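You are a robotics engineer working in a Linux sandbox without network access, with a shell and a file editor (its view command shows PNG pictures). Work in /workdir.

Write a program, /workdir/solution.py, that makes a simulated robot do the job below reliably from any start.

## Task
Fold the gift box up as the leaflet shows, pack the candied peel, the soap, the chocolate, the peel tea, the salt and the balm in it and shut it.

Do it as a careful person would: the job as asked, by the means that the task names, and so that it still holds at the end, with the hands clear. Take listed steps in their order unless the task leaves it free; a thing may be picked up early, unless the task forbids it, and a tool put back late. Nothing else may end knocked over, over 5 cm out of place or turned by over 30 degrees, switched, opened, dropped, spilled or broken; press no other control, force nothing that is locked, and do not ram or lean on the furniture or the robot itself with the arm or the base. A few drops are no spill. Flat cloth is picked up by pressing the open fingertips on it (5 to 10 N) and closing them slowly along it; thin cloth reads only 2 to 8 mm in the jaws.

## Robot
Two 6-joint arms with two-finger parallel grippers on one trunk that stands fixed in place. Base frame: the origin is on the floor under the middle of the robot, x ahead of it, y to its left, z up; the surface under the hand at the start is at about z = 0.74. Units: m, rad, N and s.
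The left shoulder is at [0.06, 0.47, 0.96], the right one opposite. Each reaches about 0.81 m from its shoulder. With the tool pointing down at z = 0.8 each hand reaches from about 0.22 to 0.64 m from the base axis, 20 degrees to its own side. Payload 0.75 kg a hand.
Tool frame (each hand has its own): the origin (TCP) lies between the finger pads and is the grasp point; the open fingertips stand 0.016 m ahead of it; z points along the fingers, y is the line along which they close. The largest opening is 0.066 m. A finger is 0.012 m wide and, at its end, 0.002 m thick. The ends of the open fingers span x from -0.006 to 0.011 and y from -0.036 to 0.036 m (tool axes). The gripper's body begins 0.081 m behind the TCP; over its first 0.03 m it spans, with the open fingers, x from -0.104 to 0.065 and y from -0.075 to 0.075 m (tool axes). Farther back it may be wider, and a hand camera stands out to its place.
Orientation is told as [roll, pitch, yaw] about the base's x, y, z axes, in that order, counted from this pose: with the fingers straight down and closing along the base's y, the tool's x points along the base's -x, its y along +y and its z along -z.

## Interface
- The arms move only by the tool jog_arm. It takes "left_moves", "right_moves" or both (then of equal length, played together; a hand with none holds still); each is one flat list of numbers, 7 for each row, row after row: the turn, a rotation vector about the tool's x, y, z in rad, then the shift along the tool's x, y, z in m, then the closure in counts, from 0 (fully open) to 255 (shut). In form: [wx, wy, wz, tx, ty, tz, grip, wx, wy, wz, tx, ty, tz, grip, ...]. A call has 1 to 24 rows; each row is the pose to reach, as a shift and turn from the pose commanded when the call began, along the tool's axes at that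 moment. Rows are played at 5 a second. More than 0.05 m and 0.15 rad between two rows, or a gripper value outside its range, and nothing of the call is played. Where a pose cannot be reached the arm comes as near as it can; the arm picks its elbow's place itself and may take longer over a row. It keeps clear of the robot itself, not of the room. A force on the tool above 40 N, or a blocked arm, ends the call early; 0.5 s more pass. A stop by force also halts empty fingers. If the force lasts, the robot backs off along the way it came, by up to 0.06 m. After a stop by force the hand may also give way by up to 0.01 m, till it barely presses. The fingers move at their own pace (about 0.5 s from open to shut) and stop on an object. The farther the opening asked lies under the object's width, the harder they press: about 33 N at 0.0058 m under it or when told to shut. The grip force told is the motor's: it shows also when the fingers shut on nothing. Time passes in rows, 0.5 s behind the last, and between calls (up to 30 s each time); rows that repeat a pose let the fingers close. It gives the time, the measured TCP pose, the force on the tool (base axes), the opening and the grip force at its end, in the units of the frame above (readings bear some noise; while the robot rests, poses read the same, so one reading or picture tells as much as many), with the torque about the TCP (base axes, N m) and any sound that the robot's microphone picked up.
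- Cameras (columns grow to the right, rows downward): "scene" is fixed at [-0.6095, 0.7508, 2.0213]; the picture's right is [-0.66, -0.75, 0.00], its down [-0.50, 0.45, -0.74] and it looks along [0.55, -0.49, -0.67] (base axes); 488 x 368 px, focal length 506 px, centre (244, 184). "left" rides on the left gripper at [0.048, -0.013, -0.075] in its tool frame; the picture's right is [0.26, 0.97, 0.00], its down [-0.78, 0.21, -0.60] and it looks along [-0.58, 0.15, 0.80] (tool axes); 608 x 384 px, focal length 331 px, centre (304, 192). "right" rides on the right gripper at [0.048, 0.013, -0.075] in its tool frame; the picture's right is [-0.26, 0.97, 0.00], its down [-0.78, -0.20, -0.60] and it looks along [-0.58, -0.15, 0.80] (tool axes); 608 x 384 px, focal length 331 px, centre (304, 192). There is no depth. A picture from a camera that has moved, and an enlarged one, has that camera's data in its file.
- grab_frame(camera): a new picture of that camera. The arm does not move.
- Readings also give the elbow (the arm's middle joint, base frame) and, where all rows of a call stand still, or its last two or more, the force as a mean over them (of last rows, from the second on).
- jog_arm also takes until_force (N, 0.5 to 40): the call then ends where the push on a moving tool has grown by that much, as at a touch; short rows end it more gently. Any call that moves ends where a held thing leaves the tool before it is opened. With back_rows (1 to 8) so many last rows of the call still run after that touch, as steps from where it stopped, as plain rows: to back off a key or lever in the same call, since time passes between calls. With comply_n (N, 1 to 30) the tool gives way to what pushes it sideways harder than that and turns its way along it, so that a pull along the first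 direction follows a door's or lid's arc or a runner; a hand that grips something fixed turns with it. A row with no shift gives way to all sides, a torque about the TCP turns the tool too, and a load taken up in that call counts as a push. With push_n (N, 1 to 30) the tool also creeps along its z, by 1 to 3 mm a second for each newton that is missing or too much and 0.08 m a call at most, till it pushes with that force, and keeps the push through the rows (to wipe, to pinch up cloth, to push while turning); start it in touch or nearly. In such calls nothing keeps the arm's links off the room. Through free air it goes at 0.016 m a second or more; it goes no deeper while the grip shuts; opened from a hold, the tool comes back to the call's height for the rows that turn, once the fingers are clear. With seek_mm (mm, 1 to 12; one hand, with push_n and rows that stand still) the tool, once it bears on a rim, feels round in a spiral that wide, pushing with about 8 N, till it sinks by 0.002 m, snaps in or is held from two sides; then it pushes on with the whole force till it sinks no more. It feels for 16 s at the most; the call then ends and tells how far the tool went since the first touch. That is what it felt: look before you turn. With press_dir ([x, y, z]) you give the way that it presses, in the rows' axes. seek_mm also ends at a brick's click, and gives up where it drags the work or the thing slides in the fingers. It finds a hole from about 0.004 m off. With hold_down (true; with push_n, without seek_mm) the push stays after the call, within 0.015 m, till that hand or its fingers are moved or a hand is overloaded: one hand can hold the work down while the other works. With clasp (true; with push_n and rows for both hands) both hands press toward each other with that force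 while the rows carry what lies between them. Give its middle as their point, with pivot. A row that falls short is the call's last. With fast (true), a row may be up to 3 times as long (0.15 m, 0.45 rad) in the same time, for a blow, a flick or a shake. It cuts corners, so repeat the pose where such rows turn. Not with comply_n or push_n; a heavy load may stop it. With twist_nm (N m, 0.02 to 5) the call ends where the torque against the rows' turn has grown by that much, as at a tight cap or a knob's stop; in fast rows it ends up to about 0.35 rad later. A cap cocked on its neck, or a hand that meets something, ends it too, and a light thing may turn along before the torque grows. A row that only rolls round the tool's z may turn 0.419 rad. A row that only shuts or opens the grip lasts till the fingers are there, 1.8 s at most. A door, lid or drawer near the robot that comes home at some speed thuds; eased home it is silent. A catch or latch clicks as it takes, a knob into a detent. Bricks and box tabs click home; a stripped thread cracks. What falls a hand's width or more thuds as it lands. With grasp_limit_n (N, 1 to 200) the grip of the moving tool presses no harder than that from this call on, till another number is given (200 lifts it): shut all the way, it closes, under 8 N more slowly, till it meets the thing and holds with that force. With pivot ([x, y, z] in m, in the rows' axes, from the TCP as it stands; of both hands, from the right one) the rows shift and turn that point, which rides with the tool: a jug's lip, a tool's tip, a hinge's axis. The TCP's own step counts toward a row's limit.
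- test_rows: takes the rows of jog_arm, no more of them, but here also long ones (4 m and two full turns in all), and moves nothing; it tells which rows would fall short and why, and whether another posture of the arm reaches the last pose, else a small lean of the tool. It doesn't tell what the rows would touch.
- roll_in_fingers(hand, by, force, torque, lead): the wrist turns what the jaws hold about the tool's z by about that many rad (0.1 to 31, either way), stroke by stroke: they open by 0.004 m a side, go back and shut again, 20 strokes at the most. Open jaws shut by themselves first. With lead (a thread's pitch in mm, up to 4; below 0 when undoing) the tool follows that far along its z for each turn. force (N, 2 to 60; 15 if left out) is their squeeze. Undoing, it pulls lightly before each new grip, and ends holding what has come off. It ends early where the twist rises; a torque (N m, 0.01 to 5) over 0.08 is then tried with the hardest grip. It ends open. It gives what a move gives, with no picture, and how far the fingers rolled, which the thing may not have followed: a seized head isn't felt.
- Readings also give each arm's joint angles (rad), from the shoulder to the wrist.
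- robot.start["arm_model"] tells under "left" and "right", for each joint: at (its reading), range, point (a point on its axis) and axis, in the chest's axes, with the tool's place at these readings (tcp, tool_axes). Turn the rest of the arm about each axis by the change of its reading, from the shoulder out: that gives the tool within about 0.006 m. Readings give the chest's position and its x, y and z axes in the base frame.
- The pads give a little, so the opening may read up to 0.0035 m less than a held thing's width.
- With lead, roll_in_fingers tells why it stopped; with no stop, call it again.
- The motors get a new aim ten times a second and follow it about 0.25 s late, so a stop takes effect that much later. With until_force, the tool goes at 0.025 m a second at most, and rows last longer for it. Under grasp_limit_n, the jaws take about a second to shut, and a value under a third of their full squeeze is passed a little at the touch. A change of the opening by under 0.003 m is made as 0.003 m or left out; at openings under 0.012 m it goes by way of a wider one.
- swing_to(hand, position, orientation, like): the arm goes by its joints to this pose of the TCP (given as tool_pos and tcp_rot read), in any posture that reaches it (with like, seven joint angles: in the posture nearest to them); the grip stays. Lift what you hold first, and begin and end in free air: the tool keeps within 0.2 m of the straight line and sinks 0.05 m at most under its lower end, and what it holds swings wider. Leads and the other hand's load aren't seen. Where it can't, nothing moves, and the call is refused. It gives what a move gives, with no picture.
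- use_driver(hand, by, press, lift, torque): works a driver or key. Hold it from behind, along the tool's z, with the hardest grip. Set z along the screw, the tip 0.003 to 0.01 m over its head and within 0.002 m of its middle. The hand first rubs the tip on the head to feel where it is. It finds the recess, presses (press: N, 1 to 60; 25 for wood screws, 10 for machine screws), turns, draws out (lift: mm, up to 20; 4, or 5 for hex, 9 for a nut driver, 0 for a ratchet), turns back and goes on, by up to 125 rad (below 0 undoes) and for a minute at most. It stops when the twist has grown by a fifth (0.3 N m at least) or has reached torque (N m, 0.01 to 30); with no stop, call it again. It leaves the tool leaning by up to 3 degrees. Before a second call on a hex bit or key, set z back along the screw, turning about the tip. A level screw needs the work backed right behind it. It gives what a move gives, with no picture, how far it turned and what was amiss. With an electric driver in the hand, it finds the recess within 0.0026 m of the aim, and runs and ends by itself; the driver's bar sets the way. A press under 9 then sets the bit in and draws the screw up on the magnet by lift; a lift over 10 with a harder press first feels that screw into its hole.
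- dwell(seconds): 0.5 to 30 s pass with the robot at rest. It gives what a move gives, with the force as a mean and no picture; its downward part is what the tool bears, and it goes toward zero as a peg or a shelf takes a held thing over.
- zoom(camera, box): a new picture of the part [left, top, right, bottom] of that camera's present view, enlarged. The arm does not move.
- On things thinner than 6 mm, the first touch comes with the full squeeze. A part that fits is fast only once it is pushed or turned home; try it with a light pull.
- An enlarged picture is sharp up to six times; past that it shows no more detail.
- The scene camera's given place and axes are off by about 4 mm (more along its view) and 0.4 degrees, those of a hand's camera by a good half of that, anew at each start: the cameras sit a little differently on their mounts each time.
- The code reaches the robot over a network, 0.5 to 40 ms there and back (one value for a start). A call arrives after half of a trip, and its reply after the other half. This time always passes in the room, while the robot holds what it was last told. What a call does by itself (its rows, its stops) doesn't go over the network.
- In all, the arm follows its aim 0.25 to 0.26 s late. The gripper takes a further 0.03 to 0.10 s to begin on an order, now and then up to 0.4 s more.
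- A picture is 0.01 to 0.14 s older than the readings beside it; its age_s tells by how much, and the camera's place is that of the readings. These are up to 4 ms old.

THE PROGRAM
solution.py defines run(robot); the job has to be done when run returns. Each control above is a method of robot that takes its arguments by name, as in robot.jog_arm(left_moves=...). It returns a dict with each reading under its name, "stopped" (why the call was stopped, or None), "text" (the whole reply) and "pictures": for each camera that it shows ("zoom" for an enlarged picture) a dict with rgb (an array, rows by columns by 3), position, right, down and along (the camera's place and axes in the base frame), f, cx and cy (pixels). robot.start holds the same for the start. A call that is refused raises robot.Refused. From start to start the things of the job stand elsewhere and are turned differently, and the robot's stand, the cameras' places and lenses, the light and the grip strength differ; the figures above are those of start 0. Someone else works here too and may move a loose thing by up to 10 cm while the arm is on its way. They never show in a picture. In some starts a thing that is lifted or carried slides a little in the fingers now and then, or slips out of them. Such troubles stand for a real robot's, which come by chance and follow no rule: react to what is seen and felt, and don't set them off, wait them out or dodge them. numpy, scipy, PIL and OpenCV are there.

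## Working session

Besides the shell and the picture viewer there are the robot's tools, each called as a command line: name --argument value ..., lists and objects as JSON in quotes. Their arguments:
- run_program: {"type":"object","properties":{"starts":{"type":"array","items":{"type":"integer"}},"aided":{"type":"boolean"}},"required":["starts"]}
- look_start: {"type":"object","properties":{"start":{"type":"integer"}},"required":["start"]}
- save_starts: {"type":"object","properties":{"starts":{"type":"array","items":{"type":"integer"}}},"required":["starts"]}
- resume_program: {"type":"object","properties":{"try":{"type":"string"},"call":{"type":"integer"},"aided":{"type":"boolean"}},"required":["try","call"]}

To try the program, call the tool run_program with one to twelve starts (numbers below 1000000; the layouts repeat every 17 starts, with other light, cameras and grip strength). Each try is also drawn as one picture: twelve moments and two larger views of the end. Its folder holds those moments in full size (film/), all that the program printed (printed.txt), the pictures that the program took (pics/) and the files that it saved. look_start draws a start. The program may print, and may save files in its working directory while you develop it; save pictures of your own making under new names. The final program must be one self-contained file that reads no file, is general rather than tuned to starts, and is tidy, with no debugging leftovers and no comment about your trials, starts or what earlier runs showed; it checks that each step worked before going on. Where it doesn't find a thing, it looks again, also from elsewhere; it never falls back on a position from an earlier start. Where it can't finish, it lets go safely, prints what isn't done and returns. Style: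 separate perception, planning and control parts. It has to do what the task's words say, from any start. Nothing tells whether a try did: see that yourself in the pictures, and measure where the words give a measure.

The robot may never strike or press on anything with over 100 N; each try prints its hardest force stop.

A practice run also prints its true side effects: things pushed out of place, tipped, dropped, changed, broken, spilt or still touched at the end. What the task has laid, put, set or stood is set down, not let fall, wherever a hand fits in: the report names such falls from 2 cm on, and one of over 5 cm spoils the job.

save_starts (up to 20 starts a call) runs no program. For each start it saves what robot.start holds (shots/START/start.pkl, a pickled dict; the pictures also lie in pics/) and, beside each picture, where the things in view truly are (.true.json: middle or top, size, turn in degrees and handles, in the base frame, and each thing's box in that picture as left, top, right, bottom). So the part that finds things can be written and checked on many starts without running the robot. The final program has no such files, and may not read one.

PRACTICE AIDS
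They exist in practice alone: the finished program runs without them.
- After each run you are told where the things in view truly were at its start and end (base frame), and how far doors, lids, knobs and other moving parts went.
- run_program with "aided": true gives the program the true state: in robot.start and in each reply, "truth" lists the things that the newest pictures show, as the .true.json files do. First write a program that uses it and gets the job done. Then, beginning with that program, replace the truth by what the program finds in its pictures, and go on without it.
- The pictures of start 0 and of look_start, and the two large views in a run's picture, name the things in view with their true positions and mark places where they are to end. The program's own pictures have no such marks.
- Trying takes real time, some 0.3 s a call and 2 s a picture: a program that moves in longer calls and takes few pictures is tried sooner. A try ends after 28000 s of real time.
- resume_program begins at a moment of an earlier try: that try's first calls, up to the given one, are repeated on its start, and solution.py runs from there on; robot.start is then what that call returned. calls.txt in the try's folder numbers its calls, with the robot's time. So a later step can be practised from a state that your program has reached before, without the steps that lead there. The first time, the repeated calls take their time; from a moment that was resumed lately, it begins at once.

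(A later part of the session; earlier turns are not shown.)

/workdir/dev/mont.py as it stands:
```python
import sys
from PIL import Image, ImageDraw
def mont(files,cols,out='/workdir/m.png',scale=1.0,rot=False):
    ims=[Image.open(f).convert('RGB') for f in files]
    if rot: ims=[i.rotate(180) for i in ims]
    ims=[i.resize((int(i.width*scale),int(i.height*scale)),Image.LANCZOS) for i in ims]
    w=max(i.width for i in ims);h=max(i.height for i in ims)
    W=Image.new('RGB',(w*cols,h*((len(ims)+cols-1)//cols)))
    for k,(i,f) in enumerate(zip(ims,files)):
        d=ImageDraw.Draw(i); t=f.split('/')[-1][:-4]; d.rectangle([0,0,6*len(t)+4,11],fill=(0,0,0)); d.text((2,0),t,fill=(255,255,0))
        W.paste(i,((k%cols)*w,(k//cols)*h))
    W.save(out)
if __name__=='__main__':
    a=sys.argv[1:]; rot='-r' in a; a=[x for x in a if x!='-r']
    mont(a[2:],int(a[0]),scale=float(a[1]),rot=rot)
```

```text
truly, at the start (base frame, m): gift box middle [0.462, 0.044, 0.741], turned 3.0 degrees; candied peel middle [0.327, -0.249, 0.749], turned -100.0 degrees; gift box inside top [0.462, 0.046, 0.743], turned 3.0 degrees; soap middle [0.422, -0.281, 0.749], turned -116.0 degrees; chocolate middle [0.522, -0.21, 0.748], turned -70.0 degrees; peel tea middle [0.313, -0.406, 0.749], turned -65.0 degrees; salt middle [0.478, -0.36, 0.749], turned -120.0 degrees; balm middle [0.564, -0.335, 0.748], turned -72.0 degrees; gift box left front ear middle [0.343, -0.069, 0.741], turned to -0.0 degrees (shut 90.0, open 0.0); gift box left side middle [0.338, 0.039, 0.741], turned to 0.0 degrees (shut 90.0, open 0.0); gift box left back ear middle [0.333, 0.146, 0.741], turned to 0.0 degrees (shut 90.0, open 0.0); gift box front wall middle [0.467, -0.065, 0.741], turned to -0.0 degrees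 (shut 90.0, open 0.0); gift box wall top middle [0.468, -0.096, 0.741], turned to -0.0 degrees (shut 90.0, open 0.0); gift box inner wall middle [0.47, -0.126, 0.741], turned to -0.0 degrees (shut 90.0, open 0.0); gift box back wall middle [0.457, 0.154, 0.741], turned to -0.0 degrees (shut 90.0, open 0.0); gift box left lid wing middle [0.339, 0.256, 0.741], turned to 0.0 degrees (shut 90.0, open 0.0)
truly, at the end (base frame, m): gift box middle [0.358, -0.02, 0.741], turned 1.0 degrees; candied peel middle [0.418, -0.045, 0.752], turned -177.0 degrees; gift box inside top [0.358, -0.019, 0.743], turned 1.0 degrees; soap middle [0.303, -0.047, 0.752], turned -176.0 degrees; chocolate middle [0.357, 0.011, 0.751], turned -179.0 degrees; peel tea middle [0.416, 0.012, 0.752], turned -17.0 degrees; salt middle [0.301, 0.01, 0.752], turned -134.0 degrees; balm middle [0.359, -0.046, 0.751], turned -115.0 degrees; gift box wall top middle [0.359, -0.099, 0.797], turned to 88.0 degrees (shut 90.0, open 0.0); gift box front wall middle [0.359, -0.102, 0.769], turned to 89.5 degrees (shut 90.0, open 0.0); gift box inner wall middle [0.359, -0.095, 0.77], turned to 91.2 degrees (shut 90.0, open 0.0); gift box back wall middle [0.357, 0.062, 0.769], turned to 87.8 degrees (shut 90.0, open 0.0); gift box left back ear middle [0.289, 0.057, 0.769], turned to 89.6 degrees (shut 90.0, open 0.0); gift box right back ear middle [0.424, 0.059, 0.769], turned to 89.6 degrees (shut 90.0, open 0.0); gift box lid middle [0.358, -0.013, 0.794], turned to 94.1 degrees (shut 90.0, open 0.0); gift box left side middle [0.261, -0.022, 0.769], turned to 89.5 degrees (shut 90.0, open 0.0)
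truly, parts that move: gift box left front ear turns from 90 (shut) to 0 (open) degrees: -0 at the start, -24.6 to 154.9 on the way, 89.6 at the end; gift box left side turns from 90 (shut) to 0 (open) degrees: 0 at the start, 0 to 146.6 on the way, 89.5 at the end; gift box left back ear turns from 90 (shut) to 0 (open) degrees: 0 at the start, -24.9 to 155.4 on the way, 89.6 at the end; gift box front wall turns from 90 (shut) to 0 (open) degrees: -0 at the start, -2.9 to 90.6 on the way, 89.5 at the end; gift box wall top turns from 90 (shut) to 0 (open) degrees: -0 at the start, -0.2 to 89.5 on the way, 88 at the end; gift box inner wall turns from 90 (shut) to 0 (open) degrees: -0 at the start, -0 to 132.1 on the way, 91.2 at the end; gift box back wall turns from 90 (shut) to 0 (open) degrees: -0 at the start, -0.6 to 90.5 on the way, 87.8 at the end; gift box left lid wing turns from 90 (shut) to 0 (open) degrees: 0 at the start, 0 to 157.8 on the way, 92.4 at the end
The box is folded, packed and shut.

start 7011: the program ran to its end; ended at 1667 s after 1057 calls; force stops 0; side effects: none; picture: runs/119_start7011/film.png
truly, at the start (base frame, m): gift box middle [0.458, 0.067, 0.741], turned 0.0 degrees; candied peel middle [0.298, -0.204, 0.749], turned -103.0 degrees; gift box inside top [0.458, 0.069, 0.743], turned 0.0 degrees; soap middle [0.438, -0.287, 0.749], turned -113.0 degrees; chocolate middle [0.573, -0.278, 0.748], turned -107.0 degrees; peel tea middle [0.328, -0.335, 0.749], turned -109.0 degrees; salt middle [0.45, -0.369, 0.749], turned -99.0 degrees; balm middle [0.543, -0.412, 0.748], turned -53.0 degrees; gift box left front ear middle [0.333, -0.04, 0.741], turned to -0.0 degrees (shut 90.0, open 0.0);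 gift box left side middle [0.334, 0.068, 0.741], turned to 0.0 degrees (shut 90.0, open 0.0); gift box front wall middle [0.457, -0.042, 0.741], turned to -0.0 degrees (shut 90.0, open 0.0); gift box left back ear middle [0.334, 0.175, 0.741], turned to 0.0 degrees (shut 90.0, open 0.0); gift box wall top middle [0.457, -0.073, 0.741], turned to -0.0 degrees (shut 90.0, open 0.0); gift box inner wall middle [0.457, -0.103, 0.741], turned to -0.0 degrees (shut 90.0, open 0.0); gift box back wall middle [0.458, 0.176, 0.741], turned to -0.0 degrees (shut 90.0, open 0.0); gift box left lid wing middle [0.345, 0.284, 0.741], turned to 0.0 degrees (shut 90.0, open 0.0)
truly, at the end (base frame, m): gift box middle [0.369, -0.021, 0.741], turned 0.0 degrees; candied peel middle [0.424, -0.047, 0.752], turned -180.0 degrees; gift box inside top [0.369, -0.02, 0.743], turned 0.0 degrees; soap middle [0.316, -0.049, 0.752], turned -177.0 degrees; chocolate middle [0.37, 0.011, 0.751], turned 180.0 degrees; peel tea middle [0.429, 0.011, 0.752], turned -77.0 degrees; salt middle [0.312, 0.006, 0.752], turned -113.0 degrees; balm middle [0.367, -0.046, 0.751], turned -60.0 degrees; gift box wall top middle [0.369, -0.1, 0.797], turned to 88.8 degrees (shut 90.0, open 0.0); gift box front wall middle [0.369, -0.103, 0.769], turned to 89.5 degrees (shut 90.0, open 0.0); gift box inner wall middle [0.369, -0.096, 0.77], turned to 90.5 degrees (shut 90.0, open 0.0); gift box back wall middle [0.369, 0.061, 0.769], turned to 87.8 degrees (shut 90.0, open 0.0); gift box left back ear middle [0.301, 0.057, 0.769], turned to 89.6 degrees (shut 90.0, open 0.0); gift box right back ear middle [0.436, 0.057, 0.769], turned to 89.6 degrees (shut 90.0, open 0.0); gift box lid middle [0.369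, -0.014, 0.794], turned to 94.0 degrees (shut 90.0, open 0.0); gift box left side middle [0.272, -0.021, 0.769], turned to 89.6 degrees (shut 90.0, open 0.0)
truly, parts that move: gift box left front ear turns from 90 (shut) to 0 (open) degrees: -0 at the start, -27.8 to 155.4 on the way, 89.6 at the end; gift box left side turns from 90 (shut) to 0 (open) degrees: 0 at the start, 0 to 148.1 on the way, 89.6 at the end; gift box front wall turns from 90 (shut) to 0 (open) degrees: -0 at the start, -2.8 to 90.6 on the way, 89.5 at the end; gift box left back ear turns from 90 (shut) to 0 (open) degrees: 0 at the start, -27.8 to 154.8 on the way, 89.6 at the end; gift box wall top turns from 90 (shut) to 0 (open) degrees: -0 at the start, -0.2 to 90.1 on the way, 88.8 at the end; gift box inner wall turns from 90 (shut) to 0 (open) degrees: -0 at the start, -0 to 133.8 on the way, 90.5 at the end; gift box back wall turns from 90 (shut) to 0 (open) degrees: -0 at the start, -0.7 to 90.5 on the way, 87.8 at the end; gift box left lid wing turns from 90 (shut) to 0 (open) degrees: 0 at the start, 0 to 157.5 on the way, 92.2 at the end
The box is folded, packed and shut.

start 7012: the program ran to its end; ended at 1748 s after 1125 calls; force stops 0; side effects: none; picture: runs/119_start7012/film.png
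truly, at the start (base frame, m): gift box middle [0.42, 0.064, 0.741], turned 25.0 degrees; candied peel middle [0.322, -0.166, 0.749], turned -49.0 degrees; gift box inside top [0.419, 0.066, 0.743], turned 25.0 degrees; soap middle [0.422, -0.227, 0.749], turned -117.0 degrees; chocolate middle [0.535, -0.246, 0.748], turned -99.0 degrees; peel tea middle [0.304, -0.289, 0.749], turned -80.0 degrees; salt middle [0.431, -0.378, 0.749], turned -131.0 degrees; balm middle [0.665, -0.231, 0.748], turned -74.0 degrees; gift box left side middle [0.307, 0.013, 0.741], turned to 0.0 degrees (shut 90.0, open 0.0); gift box left back ear middle [0.262, 0.11, 0.741], turned to 0.0 degrees (shut 90.0, open 0.0); gift box left front ear middle [0.352, -0.085, 0.741], turned to -0.0 degrees (shut 90.0, open 0.0); gift box back wall middle [0.374, 0.164, 0.741], turned to -0.0 degrees (shut 90.0, open 0.0); gift box left lid wing middle [0.226, 0.214, 0.741], turned to 0.0 degrees (shut 90.0, open 0.0); gift box front wall middle [0.465, -0.035, 0.741], turned to -0.0 degrees (shut 90.0, open 0.0); gift box wall top middle [0.478, -0.063, 0.741], turned to -0.0 degrees (shut 90.0, open 0.0); gift box lid middle [0.331, 0.258, 0.741], turned to -0.0 degrees (shut 90.0, open 0.0)
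truly, at the end (base frame, m): gift box middle [0.361, -0.017, 0.741], turned -1.0 degrees; candied peel middle [0.416, -0.046, 0.752], turned 180.0 degrees; gift box inside top [0.361, -0.016, 0.743], turned -1.0 degrees; soap middle [0.306, -0.043, 0.752], turned -179.0 degrees; chocolate middle [0.364, 0.016, 0.751], turned 179.0 degrees; peel tea middle [0.424, 0.013, 0.752], turned -62.0 degrees; salt middle [0.303, 0.012, 0.752], turned -153.0 degrees; balm middle [0.361, -0.041, 0.751], turned -106.0 degrees; gift box wall top middle [0.359, -0.096, 0.797], turned to 90.4 degrees (shut 90.0, open 0.0); gift box front wall middle [0.359, -0.099, 0.769], turned to 89.5 degrees (shut 90.0, open 0.0); gift box inner wall middle [0.359, -0.092, 0.769], turned to 88.9 degrees (shut 90.0, open 0.0); gift box back wall middle [0.363, 0.065, 0.769], turned to 87.8 degrees (shut 90.0, open 0.0); gift box left back ear middle [0.296, 0.063, 0.769], turned to 89.5 degrees (shut 90.0, open 0.0); gift box right back ear middle [0.43, 0.06, 0.769], turned to 89.5 degrees (shut 90.0, open 0.0); gift box lid middle [0.361, -0.01, 0.794], turned to 93.8 degrees (shut 90.0, open 0.0); gift box left side middle [0.265, -0.015, 0.769], turned to 89.5 degrees (shut 90.0, open 0.0)
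truly, parts that move: gift box left side turns from 90 (shut) to 0 (open) degrees: 0 at the start, 0 to 148 on the way, 89.5 at the end; gift box left back ear turns from 90 (shut) to 0 (open) degrees: 0 at the start, -27.8 to 155.6 on the way, 89.5 at the end; gift box left front ear turns from 90 (shut) to 0 (open) degrees: -0 at the start, -27.8 to 154.7 on the way, 89.6 at the end; gift box back wall turns from 90 (shut) to 0 (open) degrees: -0 at the start, -0.8 to 90.5 on the way, 87.8 at the end; gift box left lid wing turns from 90 (shut) to 0 (open) degrees: 0 at the start, 0 to 157.6 on the way, 92.6 at the end; gift box front wall turns from 90 (shut) to 0 (open) degrees: -0 at the start, -3.6 to 90.5 on the way, 89.5 at the end; gift box wall top turns from 90 (shut) to 0 (open) degrees: -0 at the start, -0.2 to 92.2 on the way, 90.4 at the end; gift box lid turns from 90 (shut) to 0 (open) degrees: -0 at the start, -0.1 to 93.8 on the way, 93.8 at the end
The box is folded, packed and shut.

start 7013: the program ran to its end; ended at 1610 s after 1027 calls; force stops 0; side effects: none; picture: runs/119_start7013/film.png
truly, at the start (base frame, m): gift box middle [0.442, 0.071, 0.741], turned 15.0 degrees; candied peel middle [0.345, -0.164, 0.749], turned -108.0 degrees; gift box inside top [0.442, 0.073, 0.743], turned 15.0 degrees; soap middle [0.423, -0.224, 0.749], turned -83.0 degrees; chocolate middle [0.505, -0.253, 0.748], turned -48.0 degrees; peel tea middle [0.316, -0.251, 0.749], turned -110.0 degrees; salt middle [0.44, -0.331, 0.749], turned -97.0 degrees; balm middle [0.534, -0.349, 0.748], turned -82.0 degrees; gift box left side middle [0.322, 0.039, 0.741], turned to 0.0 degrees (shut 90.0, open 0.0); gift box left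 front ear middle [0.35, -0.065, 0.741], turned to -0.0 degrees (shut 90.0, open 0.0); gift box front wall middle [0.471, -0.034, 0.741], turned to -0.0 degrees (shut 90.0, open 0.0); gift box wall top middle [0.479, -0.064, 0.741], turned to -0.0 degrees (shut 90.0, open 0.0); gift box left back ear middle [0.294, 0.143, 0.741], turned to 0.0 degrees (shut 90.0, open 0.0); gift box inner wall middle [0.486, -0.094, 0.741], turned to -0.0 degrees (shut 90.0, open 0.0); gift box back wall middle [0.414, 0.177, 0.741], turned to -0.0 degrees (shut 90.0, open 0.0); gift box right side middle [0.562, 0.103, 0.741], turned to 0.0 degrees (shut 90.0, open 0.0)
truly, at the end (base frame, m): gift box middle [0.36, -0.02, 0.741], turned 0.0 degrees; candied peel middle [0.418, -0.045, 0.752], turned 180.0 degrees; gift box inside top [0.36, -0.018, 0.743], turned 0.0 degrees; soap middle [0.308, -0.048, 0.752], turned -178.0 degrees; chocolate middle [0.36, 0.013, 0.751], turned 0.0 degrees; peel tea middle [0.423, 0.013, 0.752], turned -119.0 degrees; salt middle [0.302, 0.009, 0.752], turned -116.0 degrees; balm middle [0.362, -0.041, 0.751], turned -97.0 degrees; gift box wall top middle [0.36, -0.098, 0.797], turned to 88.6 degrees (shut 90.0, open 0.0); gift box front wall middle [0.36, -0.101, 0.769], turned to 89.5 degrees (shut 90.0, open 0.0); gift box inner wall middle [0.36, -0.094, 0.77], turned to 90.7 degrees (shut 90.0, open 0.0); gift box back wall middle [0.36, 0.063, 0.769], turned to 87.8 degrees (shut 90.0, open 0.0); gift box left back ear middle [0.292, 0.059, 0.769], turned to 89.5 degrees (shut 90.0, open 0.0); gift box right back ear middle [0.427, 0.059, 0.769], turned to 89.5 degrees (shut 90.0, open 0.0); gift box lid middle [0.36, -0.012, 0.794],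 turned to 93.8 degrees (shut 90.0, open 0.0); gift box left side middle [0.263, -0.019, 0.769], turned to 89.5 degrees (shut 90.0, open 0.0)
truly, parts that move: gift box left side turns from 90 (shut) to 0 (open) degrees: 0 at the start, 0 to 147.4 on the way, 89.5 at the end; gift box left front ear turns from 90 (shut) to 0 (open) degrees: -0 at the start, -27.2 to 155.6 on the way, 89.6 at the end; gift box front wall turns from 90 (shut) to 0 (open) degrees: -0 at the start, -1.7 to 90.6 on the way, 89.5 at the end; gift box wall top turns from 90 (shut) to 0 (open) degrees: -0 at the start, -0.2 to 90.1 on the way, 88.6 at the end; gift box left back ear turns from 90 (shut) to 0 (open) degrees: 0 at the start, -27.5 to 155.3 on the way, 89.5 at the end; gift box inner wall turns from 90 (shut) to 0 (open) degrees: -0 at the start, -0 to 129.8 on the way, 90.7 at the end; gift box back wall turns from 90 (shut) to 0 (open) degrees: -0 at the start, -0.5 to 90.5 on the way, 87.8 at the end; gift box right side turns from 90 (shut) to 0 (open) degrees: 0 at the start, 0 to 150.2 on the way, 89.3 at the end
The box is folded, packed and shut.

start 7014: the program ran to its end; ended at 1728 s after 1138 calls; force stops 0; side effects: none; picture: runs/119_start7014/film.png
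truly, at the start (base frame, m): gift box middle [0.428, 0.044, 0.741], turned -16.0 degrees; candied peel middle [0.308, -0.198, 0.749], turned -66.0 degrees; gift box inside top [0.428, 0.045, 0.743], turned -16.0 degrees; soap middle [0.424, -0.257, 0.749], turned -59.0 degrees; chocolate middle [0.573, -0.305, 0.748], turned -68.0 degrees; peel tea middle [0.324, -0.322, 0.749], turned -48.0 degrees; salt middle [0.442, -0.396, 0.749], turned -65.0 degrees; balm middle [0.574, -0.399, 0.748], turned -69.0 degrees; gift box left front ear middle [0.279, -0.026, 0.741], turned to -0.0 degrees (shut 90.0, open 0.0); gift box left side middle [0.309, 0.078, 0.741], turned to 0.0 degrees (shut 90.0, open 0.0); gift box front wall middle [0.398, -0.062, 0.741], turned to -0.0 degrees (shut 90.0, open 0.0); gift box wall top middle [0.389, -0.091, 0.741], turned to -0.0 degrees (shut 90.0, open 0.0); gift box inner wall middle [0.381, -0.12, 0.741], turned to -0.0 degrees (shut 90.0, open 0.0); gift box left back ear middle [0.338, 0.181, 0.741], turned to 0.0 degrees (shut 90.0, open 0.0); gift box back wall middle [0.458, 0.149, 0.741], turned to -0.0 degrees (shut 90.0, open 0.0); gift box right front ear middle [0.518, -0.094, 0.741], turned to -0.0 degrees (shut 90.0, open 0.0)
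truly, at the end (base frame, m): gift box middle [0.352, -0.021, 0.741], turned -1.0 degrees; candied peel middle [0.41, -0.049, 0.752], turned -179.0 degrees; gift box inside top [0.352, -0.019, 0.743], turned -1.0 degrees; soap middle [0.296, -0.048, 0.752], turned 1.0 degrees; chocolate middle [0.355, 0.013, 0.751], turned -1.0 degrees; peel tea middle [0.414, 0.009, 0.752], turned -45.0 degrees; salt middle [0.3, 0.01, 0.752], turned -77.0 degrees; gift box wall top middle [0.35, -0.1, 0.797], turned to 87.2 degrees (shut 90.0, open 0.0); gift box front wall middle [0.35, -0.103, 0.769], turned to 89.5 degrees (shut 90.0, open 0.0); gift box inner wall middle [0.35, -0.096, 0.77], turned to 92.1 degrees (shut 90.0, open 0.0); gift box lid flap middle [0.351, -0.091, 0.769], turned to 85.9 degrees (shut 90.0, open 0.0); gift box back wall middle [0.354, 0.061, 0.769], turned to 87.8 degrees (shut 90.0, open 0.0); gift box left back ear middle [0.286, 0.059, 0.769], turned to 89.6 degrees (shut 90.0, open 0.0); gift box right back ear middle [0.421, 0.056, 0.769], turned to 89.6 degrees (shut 90.0, open 0.0); gift box lid middle [0.352, -0.014, 0.794], turned to 93.9 degrees (shut 90.0, open 0.0); gift box left side middle [0.255, -0.019, 0.769], turned to 89.5 degrees (shut 90.0, open 0.0)
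truly, parts that move: gift box left front ear turns from 90 (shut) to 0 (open) degrees: -0 at the start, -25.6 to 155.6 on the way, 89.6 at the end; gift box left side turns from 90 (shut) to 0 (open) degrees: 0 at the start, 0 to 147 on the way, 89.5 at the end; gift box front wall turns from 90 (shut) to 0 (open) degrees: -0 at the start, -3 to 90.6 on the way, 89.5 at the end; gift box wall top turns from 90 (shut) to 0 (open) degrees: -0 at the start, -0.2 to 88.7 on the way, 87.2 at the end; gift box inner wall turns from 90 (shut) to 0 (open) degrees: -0 at the start, -0 to 132.6 on the way, 92.1 at the end; gift box left back ear turns from 90 (shut) to 0 (open) degrees: 0 at the start, -25.9 to 155.8 on the way, 89.6 at the end; gift box back wall turns from 90 (shut) to 0 (open) degrees: -0 at the start, -0.5 to 90.5 on the way, 87.8 at the end; gift box right front ear turns from 90 (shut) to 0 (open) degrees: -0 at the start, -45.4 to 155.6 on the way, 89.6 at the end
The box is folded, packed and shut.

start 7015: the program ran to its end; ended at 1825 s after 1105 calls; force stops 0; side effects: none; picture: runs/119_start7015/film.png
truly, at the start (base frame, m): gift box middle [0.399, 0.06, 0.741], turned 14.0 degrees; candied peel middle [0.353, -0.23, 0.749], turned -71.0 degrees; gift box inside top [0.398, 0.061, 0.743], turned 14.0 degrees; soap middle [0.479, -0.242, 0.749], turned -123.0 degrees; chocolate middle [0.572, -0.156, 0.748], turned -77.0 degrees; peel tea middle [0.299, -0.372, 0.749], turned -97.0 degrees; salt middle [0.419, -0.365, 0.749], turned -114.0 degrees; balm middle [0.607, -0.331, 0.748], turned -76.0 degrees; gift box left side middle [0.278, 0.029, 0.741], turned to 0.0 degrees (shut 90.0, open 0.0); gift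 box left front ear middle [0.305, -0.075, 0.741], turned to -0.0 degrees (shut 90.0, open 0.0); gift box left back ear middle [0.252, 0.133, 0.741], turned to 0.0 degrees (shut 90.0, open 0.0); gift box front wall middle [0.426, -0.046, 0.741], turned to -0.0 degrees (shut 90.0, open 0.0); gift box wall top middle [0.433, -0.076, 0.741], turned to -0.0 degrees (shut 90.0, open 0.0); gift box back wall middle [0.372, 0.166, 0.741], turned to -0.0 degrees (shut 90.0, open 0.0); gift box inner wall middle [0.441, -0.106, 0.741], turned to -0.0 degrees (shut 90.0, open 0.0); gift box left lid wing middle [0.236, 0.242, 0.741], turned to 0.0 degrees (shut 90.0, open 0.0)
truly, at the end (base frame, m): gift box middle [0.359, -0.021, 0.741], turned 0.0 degrees; candied peel middle [0.415, -0.048, 0.752], turned -178.0 degrees; gift box inside top [0.359, -0.019, 0.743], turned 0.0 degrees; soap middle [0.303, -0.047, 0.752], turned -179.0 degrees; chocolate middle [0.359, 0.011, 0.751], turned 180.0 degrees; peel tea middle [0.418, 0.008, 0.752], turned -61.0 degrees; salt middle [0.306, 0.009, 0.752], turned -131.0 degrees; balm middle [0.359, -0.044, 0.751], turned -121.0 degrees; gift box wall top middle [0.359, -0.1, 0.797], turned to 87.7 degrees (shut 90.0, open 0.0); gift box front wall middle [0.359, -0.103, 0.769], turned to 89.5 degrees (shut 90.0, open 0.0); gift box inner wall middle [0.359, -0.096, 0.77], turned to 91.5 degrees (shut 90.0, open 0.0); gift box back wall middle [0.359, 0.062, 0.769], turned to 87.8 degrees (shut 90.0, open 0.0); gift box left back ear middle [0.292, 0.058, 0.769], turned to 89.7 degrees (shut 90.0, open 0.0); gift box right back ear middle [0.426, 0.057, 0.769], turned to 89.7 degrees (shut 90.0, open 0.0); gift box lid middle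 [0.359, -0.014, 0.794], turned to 94.1 degrees (shut 90.0, open 0.0); gift box left side middle [0.262, -0.021, 0.769], turned to 89.6 degrees (shut 90.0, open 0.0)
truly, parts that move: gift box left side turns from 90 (shut) to 0 (open) degrees: 0 at the start, 0 to 148 on the way, 89.6 at the end; gift box left front ear turns from 90 (shut) to 0 (open) degrees: -0 at the start, -27.8 to 155.1 on the way, 89.6 at the end; gift box left back ear turns from 90 (shut) to 0 (open) degrees: 0 at the start, -27.8 to 155.3 on the way, 89.7 at the end; gift box front wall turns from 90 (shut) to 0 (open) degrees: -0 at the start, -3.2 to 90.6 on the way, 89.5 at the end; gift box wall top turns from 90 (shut) to 0 (open) degrees: -0 at the start, -0.1 to 89.3 on the way, 87.7 at the end; gift box back wall turns from 90 (shut) to 0 (open) degrees: -0 at the start, -1 to 90.5 on the way, 87.8 at the end; gift box inner wall turns from 90 (shut) to 0 (open) degrees: -0 at the start, -0 to 132.9 on the way, 91.5 at the end; gift box left lid wing turns from 90 (shut) to 0 (open) degrees: 0 at the start, 0 to 155.4 on the way, 91.2 at the end
The box is folded, packed and shut.

start 7016: the program ran to its end; ended at 578 s after 377 calls; force stops 0; side effects: none; picture: runs/119_start7016/film.png
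truly, at the start (base frame, m): gift box middle [0.421, 0.048, 0.741], turned 34.0 degrees; gift box inside top [0.42, 0.049, 0.743], turned 34.0 degrees; soap middle [0.474, -0.271, 0.749], turned -92.0 degrees; chocolate middle [0.569, -0.226, 0.748], turned -63.0 degrees; salt middle [0.436, -0.361, 0.749], turned -113.0 degrees; balm middle [0.533, -0.36, 0.748], turned -56.0 degrees; gift box left side middle [0.318, -0.021, 0.741], turned to 0.0 degrees (shut 90.0, open 0.0); gift box left back ear middle [0.258, 0.068, 0.741], turned to 0.0 degrees (shut 90.0, open 0.0); gift box left front ear middle [0.378, -0.111, 0.741], turned to -0.0 degrees (shut 90.0, open 0.0); gift box back wall middle [0.36, 0.139, 0.741], turned to -0.0 degrees (shut 90.0, open 0.0); gift box left lid wing middle [0.206, 0.165, 0.741], turned to 0.0 degrees (shut 90.0, open 0.0); gift box front wall middle [0.482, -0.043, 0.741], turned to -0.0 degrees (shut 90.0, open 0.0); gift box wall top middle [0.499, -0.068, 0.741], turned to -0.0 degrees (shut 90.0, open 0.0); gift box lid middle [0.302, 0.225, 0.741], turned to -0.0 degrees (shut 90.0, open 0.0); gift box inner wall middle [0.516, -0.094, 0.741], turned to -0.0 degrees (shut 90.0, open 0.0); gift box right side middle [0.524, 0.117, 0.741], turned to 0.0 degrees (shut 90.0, open 0.0)
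truly, at the end (base frame, m): gift box middle [0.361, 0.205, 0.742], turned 2.0 degrees; candied peel middle [0.304, -0.248, 0.749], turned -97.0 degrees; gift box inside top [0.361, 0.207, 0.743], turned 2.0 degrees; soap middle [0.474, -0.271, 0.749], turned -92.0 degrees; chocolate middle [0.569, -0.226, 0.748], turned -63.0 degrees; peel tea middle [0.312, -0.329, 0.749], turned -111.0 degrees; salt middle [0.436, -0.361, 0.749], turned -113.0 degrees; balm middle [0.533, -0.36, 0.748], turned -56.0 degrees; gift box left back ear middle [0.251, 0.308, 0.767], turned to -1.1 degrees (shut 90.0, open 0.0); gift box left side middle [0.256, 0.201, 0.768], turned to 71.7 degrees (shut 90.0, open 0.0); gift box back wall middle [0.356, 0.314, 0.741], turned to -0.0 degrees (shut 90.0, open 0.0); gift box right back ear middle [0.458, 0.317, 0.768], turned to -1.1 degrees (shut 90.0, open 0.0); gift box lid middle [0.352, 0.418, 0.741], turned to -0.0 degrees (shut 90.0, open 0.0); gift box right side middle [0.462, 0.209, 0.769], turned to 79.7 degrees (shut 90.0, open 0.0); gift box left lid wing middle [0.239, 0.417, 0.742], turned to 0.0 degrees (shut 90.0, open 0.0); gift box left front ear middle [0.26, 0.093, 0.767], turned to -1.1 degrees (shut 90.0, open 0.0)
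truly, parts that move: gift box left side turns from 90 (shut) to 0 (open) degrees: 0 at the start, 0 to 131.1 on the way, 71.7 at the end; gift box left back ear turns from 90 (shut) to 0 (open) degrees: 0 at the start, -1.1 to 0 on the way, -1.1 at the end; gift box left front ear turns from 90 (shut) to 0 (open) degrees: -0 at the start, -1.1 to -0 on the way, -1.1 at the end; gift box back wall turns from 90 (shut) to 0 (open) degrees: -0 at the start, -0 to -0 on the way, -0 at the end; gift box left lid wing turns from 90 (shut) to 0 (open) degrees: 0 at the start, 0 to 0 on the way, 0 at the end; gift box front wall turns from 90 (shut) to 0 (open) degrees: -0 at the start, -0 to 0.2 on the way, 0 at the end; gift box wall top turns from 90 (shut) to 0 (open) degrees: -0 at the start, -0 to -0 on the way, 0 at the end; gift box lid turns from 90 (shut) to 0 (open) degrees: -0 at the start, -0 to -0 on the way, -0 at the end
Stopped because the box could not be put in place. Not done: squaring the sides, folding the ears in, folding and locking the front wall, creasing the lid's wings and flap, raising the back wall, packing the gifts, shutting the lid.

start 7017: the program ran to its end; ended at 1889 s after 1236 calls; force stops 1, the hardest at 40 N; side effects: none; picture: runs/119_start7017/film.png
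truly, at the start (base frame, m): gift box middle [0.395, 0.057, 0.741], turned -19.0 degrees; candied peel middle [0.309, -0.191, 0.749], turned -110.0 degrees; gift box inside top [0.396, 0.059, 0.743], turned -19.0 degrees; soap middle [0.437, -0.241, 0.749], turned -74.0 degrees; chocolate middle [0.509, -0.238, 0.748], turned -64.0 degrees; peel tea middle [0.384, -0.36, 0.749], turned -59.0 degrees; salt middle [0.473, -0.399, 0.749], turned -68.0 degrees; balm middle [0.543, -0.327, 0.748], turned -88.0 degrees; gift box front wall middle [0.359, -0.046, 0.741], turned to -0.0 degrees (shut 90.0, open 0.0); gift box left side middle [0.278, 0.098, 0.741], turned to 0.0 degrees (shut 90.0, open 0.0); gift box wall top middle [0.349, -0.075, 0.741], turned to -0.0 degrees (shut 90.0, open 0.0); gift box left front ear middle [0.243, -0.003, 0.741], turned to -0.0 degrees (shut 90.0, open 0.0); gift box inner wall middle [0.339, -0.104, 0.741], turned to -0.0 degrees (shut 90.0, open 0.0); gift box back wall middle [0.431, 0.16, 0.741], turned to -0.0 degrees (shut 90.0, open 0.0); gift box right side middle [0.513, 0.016, 0.741], turned to 0.0 degrees (shut 90.0, open 0.0); gift box right front ear middle [0.477, -0.085, 0.741], turned to -0.0 degrees (shut 90.0, open 0.0)
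truly, at the end (base frame, m): gift box middle [0.359, -0.021, 0.741], turned 0.0 degrees; candied peel middle [0.418, -0.046, 0.752], turned 180.0 degrees; gift box inside top [0.359, -0.02, 0.743], turned 0.0 degrees; soap middle [0.305, -0.046, 0.752], turned -178.0 degrees; chocolate middle [0.362, 0.013, 0.751], turned -180.0 degrees; peel tea middle [0.416, 0.01, 0.752], turned -48.0 degrees; salt middle [0.303, 0.009, 0.752], turned -77.0 degrees; balm middle [0.363, -0.047, 0.751], turned -106.0 degrees; gift box wall top middle [0.359, -0.1, 0.797], turned to 88.0 degrees (shut 90.0, open 0.0); gift box front wall middle [0.359, -0.103, 0.769], turned to 89.5 degrees (shut 90.0, open 0.0); gift box inner wall middle [0.359, -0.096, 0.77], turned to 91.2 degrees (shut 90.0, open 0.0); gift box back wall middle [0.359, 0.061, 0.769], turned to 87.8 degrees (shut 90.0, open 0.0); gift box left back ear middle [0.291, 0.057, 0.769], turned to 89.6 degrees (shut 90.0, open 0.0); gift box right back ear middle [0.426, 0.057, 0.769], turned to 89.6 degrees (shut 90.0, open 0.0); gift box lid middle [0.359, -0.014, 0.795], turned to 93.5 degrees (shut 90.0, open 0.0); gift box left side middle [0.262, -0.021, 0.769], turned to 89.5 degrees (shut 90.0, open 0.0)
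truly, parts that move: gift box front wall turns from 90 (shut) to 0 (open) degrees: -0 at the start, -1.8 to 90.5 on the way, 89.5 at the end; gift box left side turns from 90 (shut) to 0 (open) degrees: 0 at the start, 0 to 146.6 on the way, 89.5 at the end; gift box wall top turns from 90 (shut) to 0 (open) degrees: -0 at the start, -0.2 to 89.5 on the way, 88 at the end; gift box left front ear turns from 90 (shut) to 0 (open) degrees: -0 at the start, -24.3 to 155.7 on the way, 89.6 at the end; gift box inner wall turns from 90 (shut) to 0 (open) degrees: -0 at the start, -0.1 to 130 on the way, 91.2 at the end; gift box back wall turns from 90 (shut) to 0 (open) degrees: -0 at the start, -0.6 to 90.5 on the way, 87.8 at the end; gift box right side turns from 90 (shut) to 0 (open) degrees: 0 at the start, 0 to 151.2 on the way, 89.2 at the end; gift box right front ear turns from 90 (shut) to 0 (open) degrees: -0 at the start, -40.4 to 153.2 on the way, 89.6 at the end
The box is folded, packed and shut.

start 7020: the program ran to its end; ended at 1659 s after 1037 calls; force stops 0; side effects: none; picture: runs/119_start7020/film.png
truly, at the start (base frame, m): gift box middle [0.45, 0.056, 0.741], turned -10.0 degrees; candied peel middle [0.372, -0.277, 0.749], turned -108.0 degrees; gift box inside top [0.45, 0.058, 0.743], turned -10.0 degrees; soap middle [0.462, -0.286, 0.749], turned -101.0 degrees; chocolate middle [0.545, -0.204, 0.748], turned -91.0 degrees; peel tea middle [0.298, -0.327, 0.749], turned -92.0 degrees; salt middle [0.442, -0.394, 0.749], turned -105.0 degrees; balm middle [0.617, -0.294, 0.748], turned -106.0 degrees; gift box left front ear middle [0.309, -0.028, 0.741], turned to -0.0 degrees (shut 90.0, open 0.0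); gift box left side middle [0.328, 0.077, 0.741], turned to 0.0 degrees (shut 90.0, open 0.0); gift box front wall middle [0.431, -0.052, 0.741], turned to -0.0 degrees (shut 90.0, open 0.0); gift box wall top middle [0.426, -0.082, 0.741], turned to -0.0 degrees (shut 90.0, open 0.0); gift box inner wall middle [0.42, -0.112, 0.741], turned to -0.0 degrees (shut 90.0, open 0.0); gift box left back ear middle [0.347, 0.183, 0.741], turned to 0.0 degrees (shut 90.0, open 0.0); gift box back wall middle [0.469, 0.164, 0.741], turned to -0.0 degrees (shut 90.0, open 0.0); gift box right front ear middle [0.553, -0.072, 0.741], turned to -0.0 degrees (shut 90.0, open 0.0)
truly, at the end (base frame, m): gift box middle [0.358, -0.026, 0.741], turned 1.0 degrees; candied peel middle [0.417, -0.049, 0.752], turned -179.0 degrees; gift box inside top [0.357, -0.024, 0.743], turned 1.0 degrees; soap middle [0.302, -0.054, 0.752], turned -179.0 degrees; chocolate middle [0.361, 0.009, 0.751], turned -179.0 degrees; peel tea middle [0.417, 0.008, 0.752], turned -62.0 degrees; salt middle [0.299, 0.002, 0.752], turned -115.0 degrees; balm middle [0.36, -0.051, 0.751], turned -153.0 degrees; gift box wall top middle [0.359, -0.105, 0.797], turned to 87.8 degrees (shut 90.0, open 0.0); gift box front wall middle [0.359, -0.108, 0.769], turned to 89.5 degrees (shut 90.0, open 0.0); gift box inner wall middle [0.359, -0.101, 0.77], turned to 91.5 degrees (shut 90.0, open 0.0); gift box back wall middle [0.356, 0.057, 0.769], turned to 87.8 degrees (shut 90.0, open 0.0); gift box left back ear middle [0.289, 0.051, 0.769], turned to 89.6 degrees (shut 90.0, open 0.0); gift box right back ear middle [0.423, 0.054, 0.769], turned to 89.6 degrees (shut 90.0, open 0.0); gift box lid middle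 [0.357, -0.019, 0.794], turned to 94.3 degrees (shut 90.0, open 0.0); gift box left side middle [0.261, -0.028, 0.769], turned to 89.6 degrees (shut 90.0, open 0.0)
truly, parts that move: gift box left front ear turns from 90 (shut) to 0 (open) degrees: -0 at the start, -21.3 to 155.4 on the way, 89.6 at the end; gift box left side turns from 90 (shut) to 0 (open) degrees: 0 at the start, 0 to 145.4 on the way, 89.6 at the end; gift box front wall turns from 90 (shut) to 0 (open) degrees: -0 at the start, -4.3 to 90.5 on the way, 89.5 at the end; gift box wall top turns from 90 (shut) to 0 (open) degrees: -0 at the start, -0.2 to 89.2 on the way, 87.8 at the end; gift box inner wall turns from 90 (shut) to 0 (open) degrees: -0 at the start, -0 to 131.5 on the way, 91.5 at the end; gift box left back ear turns from 90 (shut) to 0 (open) degrees: 0 at the start, -21.6 to 155.4 on the way, 89.6 at the end; gift box back wall turns from 90 (shut) to 0 (open) degrees: -0 at the start, -1 to 90.5 on the way, 87.8 at the end; gift box right front ear turns from 90 (shut) to 0 (open) degrees: -0 at the start, -42.2 to 151.9 on the way, 89.6 at the end
The box is folded, packed and shut.
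```

```bash
cd /workdir && cmp solution.py dev/final_v9.py && ls runs/119_start7016/pics/*.png | sort -V | xargs -n1 basename | tr '\n' ' ' && python3 dev/mont.py 3 0.7 $(ls runs/119_start7016/pics/*.png | sort -V | tail -9) && grep -n grab_frame runs/119_start7016/calls.txt | tail -9 | tr '\n' ';'
```

```text
000_left.png 000_right.png 000_scene.png 006_left.png 010_left.png 013_left.png 017_left.png 021_left.png 024_left.png 029_left.png 034_right.png 039_right.png 044_right.png 048_right.png 052_right.png 057_right.png 061_right.png 082_left.png 117_left.png 156_left.png 187_left.png 204_left.png 225_left.png 246_left.png 275_left.png 305_left.png 325_left.png 344_left.png 360_left.png 374_left.png 389_left.png 405_left.png 422_left.png 237:237 380.0 s grab_frame;265:265 429.4 s grab_frame;284:284 463.1 s grab_frame;302:302 499.4 s grab_frame;317:317 514.9 s grab_frame;331:331 529.6 s grab_frame;345:345 544.4 s grab_frame;360:360 561.6 s grab_frame;377:377 578.5 s grab_frame;
```

View /workdir/m.png

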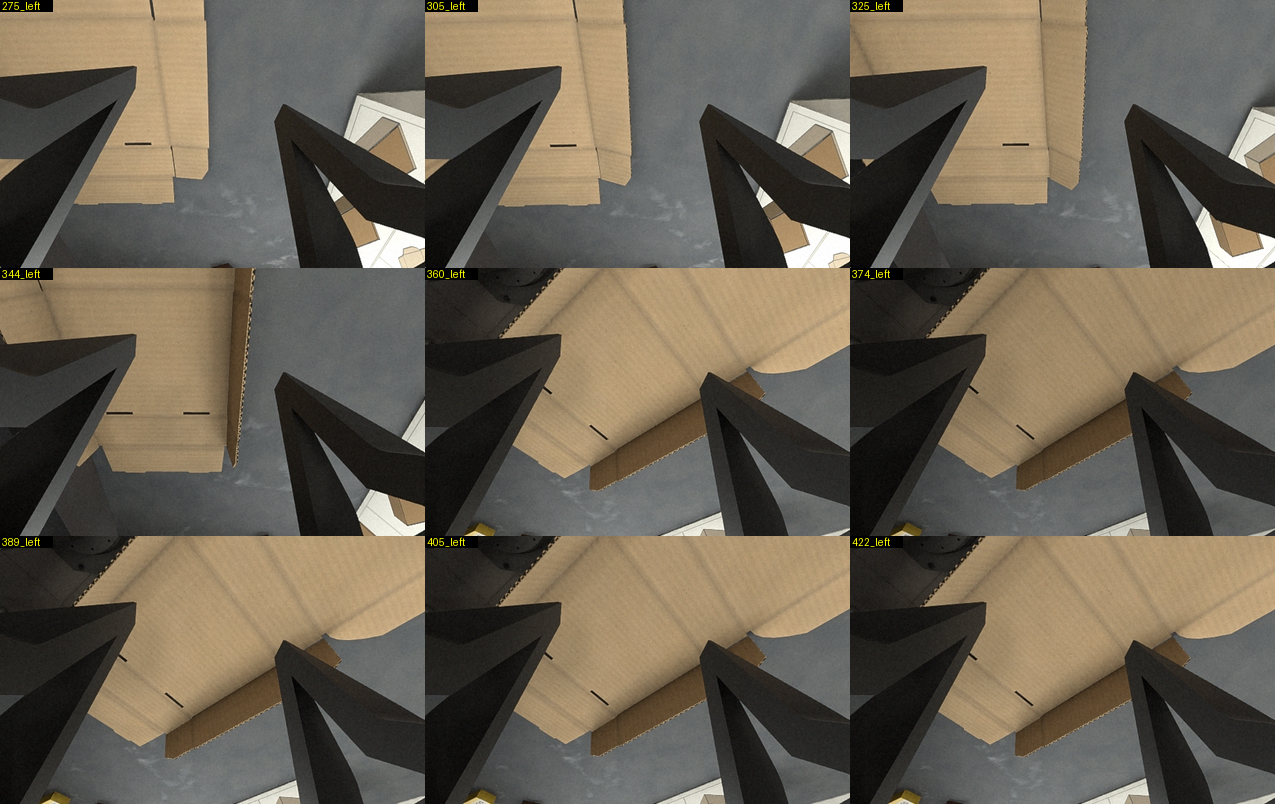

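```bash
cd /workdir; ls; wc -l src/*.py solution.py; grep -n "def bring_to" -A75 src/d_planning.py
```

```text
dev
m.png
m_scene.png
pics
runs
shots
solution.py
src
src_v1
src_v2
src_v3
src_v4
src_v5
src_v6
src_v7
src_v8
src_v9
start0
   389 src/a_geometry.py
   460 src/b_perception.py
   260 src/c_control.py
   366 src/d_planning.py
   636 src/e_job.py
  2064 solution.py
  4175 total
245:    def bring_to(self, place, within=0.012, askew=4):
246-        """Sees to it that the box is at that place and, once it has a side to be taken by, square to the robot."""
247-        for _ in tries(5, "the box could not be put in place"):
248-            flat = self.box.fold("left side") < 60
249-            if apart(self.box.place, place) < within and (flat or abs(self.box.place[2] - place[2]) < rad(askew)):
250-                return
251-            self.park("right")
252-            with self.attempt():
253-                (self.slide if flat else self.carry)(place)
254-            self.survey("left", 0, 0.04)
255-
256-    # ---- folding a panel that lies flat, with one hand ----
257-
258-    def land(self, hand, T, width, force, aside=0.0):
259-        """Comes down from above, by `aside` beside the pose T, then goes to that pose and presses there."""
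260-        hover, high = shifted(T, 0.006 * UP), shifted(T, 0.06 * UP + aside)
261-        self.go_over(hand, high, width)
262-        self.move(hand, [high])
263-        self.make_good(hand, high, within=0.002)
264-        self.move(hand, [shifted(hover, aside), hover], 0.08)
265-        self.make_good(hand, hover)
266-        self.move(hand, [shifted(self.arms[hand].goal, -0.006 * UP), Step(push=-force / 2 * UP),
267-                         Step(push=-force * UP)], 0.03)
268-
269-    def skim(self, hand, local, end):
270-        """Slides a fingertip over the table to that place, and eases it up wherever it sticks."""
271-        arm = self.arms[hand]
272-        for _ in range(9):
273-            lack = (end - apply(arm.tool, local)) * [1, 1, 0]
274-            if np.linalg.norm(lack) < 0.0015:
275-                break
276-            stuck = apart(arm.goal[:3, 3], arm.tool[:3, 3]) > 0.005
277-            self.move(hand, [shifted(arm.goal, 0.0012 * UP if stuck else 0.9 * lack)], 0.02)
278-        self.note(f"  skimmed {_} lack {np.linalg.norm(lack) * 1000:.1f} low {(arm.lowest() - TABLE) * 1000:.1f}")
279-
280-    def stroke(self, name, force):
281-        """One left finger pins the card behind a crease, while the other takes the panel's edge up."""
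282-        at, depth, _, most, sway, _, _ = FLATS[name]
283-        hand, arm, crease, sway = "left", self.arms["left"], Crease(self.box, name, at), self.box.way(0, sway)
284-        side = 1 if np.cross(crease.up, crease.out) @ outward(hand, crease.hinge) < 0 else -1
285-        reach, height = depth * np.cos(rad(crease.fold)), depth * np.sin(rad(max(crease.fold, 0)))
286-        flat = crease.fold < 9
287-
288-        def rolled(point, finger, degrees, gap):
289-            return finger_pose(point, unit(sway - crease.way(degrees + 90)), side * crease.way(degrees), finger, gap)
290-
291-        self.body.limit_grip(hand, 12 if flat else 8)
292-        if flat:
293-            width = min(depth + (0.004 if name == "inner wall" else 0.014), OPEN)
294-            foot = crease.hinge + (depth + 0.006) * crease.out - CARD / 2 * UP
295-            self.land(hand, rolled(foot, side, -6, width), width, 3)
296-            self.skim(hand, pad_end(side, width), foot - 0.007 * crease.out)
297-            foot = apply(arm.tool, pad_end(side, width)) * [1, 1, 0] + TABLE * UP
298-            self.move(hand, [Step(rolled(foot, side, -5, width), push=-(force + 3) * UP)], 0.02)
299-            level = arm.lowest(side)
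300-            for degrees in np.arange(-3.3, 1.5, 0.35):
301-                self.move(hand, [rolled(foot, side, degrees, width)], 0.02)
302-                if arm.lowest(side) > max(level + 0.0003, arm.lowest(-side) - 0.0033):
303-                    break
304-            self.note(f"  level {degrees:.1f} rise {(arm.lowest(side) - level) * 1000:.2f}")
305-            start, back, height = degrees - 0.4, arm.width - depth, 0.0
306-        else:
307-            start, back = -1.0, min(OPEN - 0.005 - reach + FLARE * height, 0.032)
308-            T = rolled(crease.hinge - back * crease.out + CARD / 2 * UP, -side, start, OPEN)
309-            self.land(hand, T, OPEN, force, 0.006 * crease.out)
310-        pin = apply(arm.tool, pad_end(-side, arm.width)) * [1, 1, 0] + (TABLE + CARD) * UP
311-        back = back if flat else (crease.hinge - pin) @ crease.out
312-
313-        def lead(degrees):
314-            """By how much the panel is ahead of the hand's roll while its edge sticks to the finger."""
315-            return np.arcsin(min((height + back * np.sin(rad(degrees))) / depth, 0.93))
316-
317-        def carried(degrees):
318-            gap = depth * np.cos(lead(degrees)) + back * np.cos(rad(degrees)) - FLARE * height
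319-            return Step(rolled(pin, -side, degrees, gap), gap - (0.010 if flat else 0.007))
320-
```

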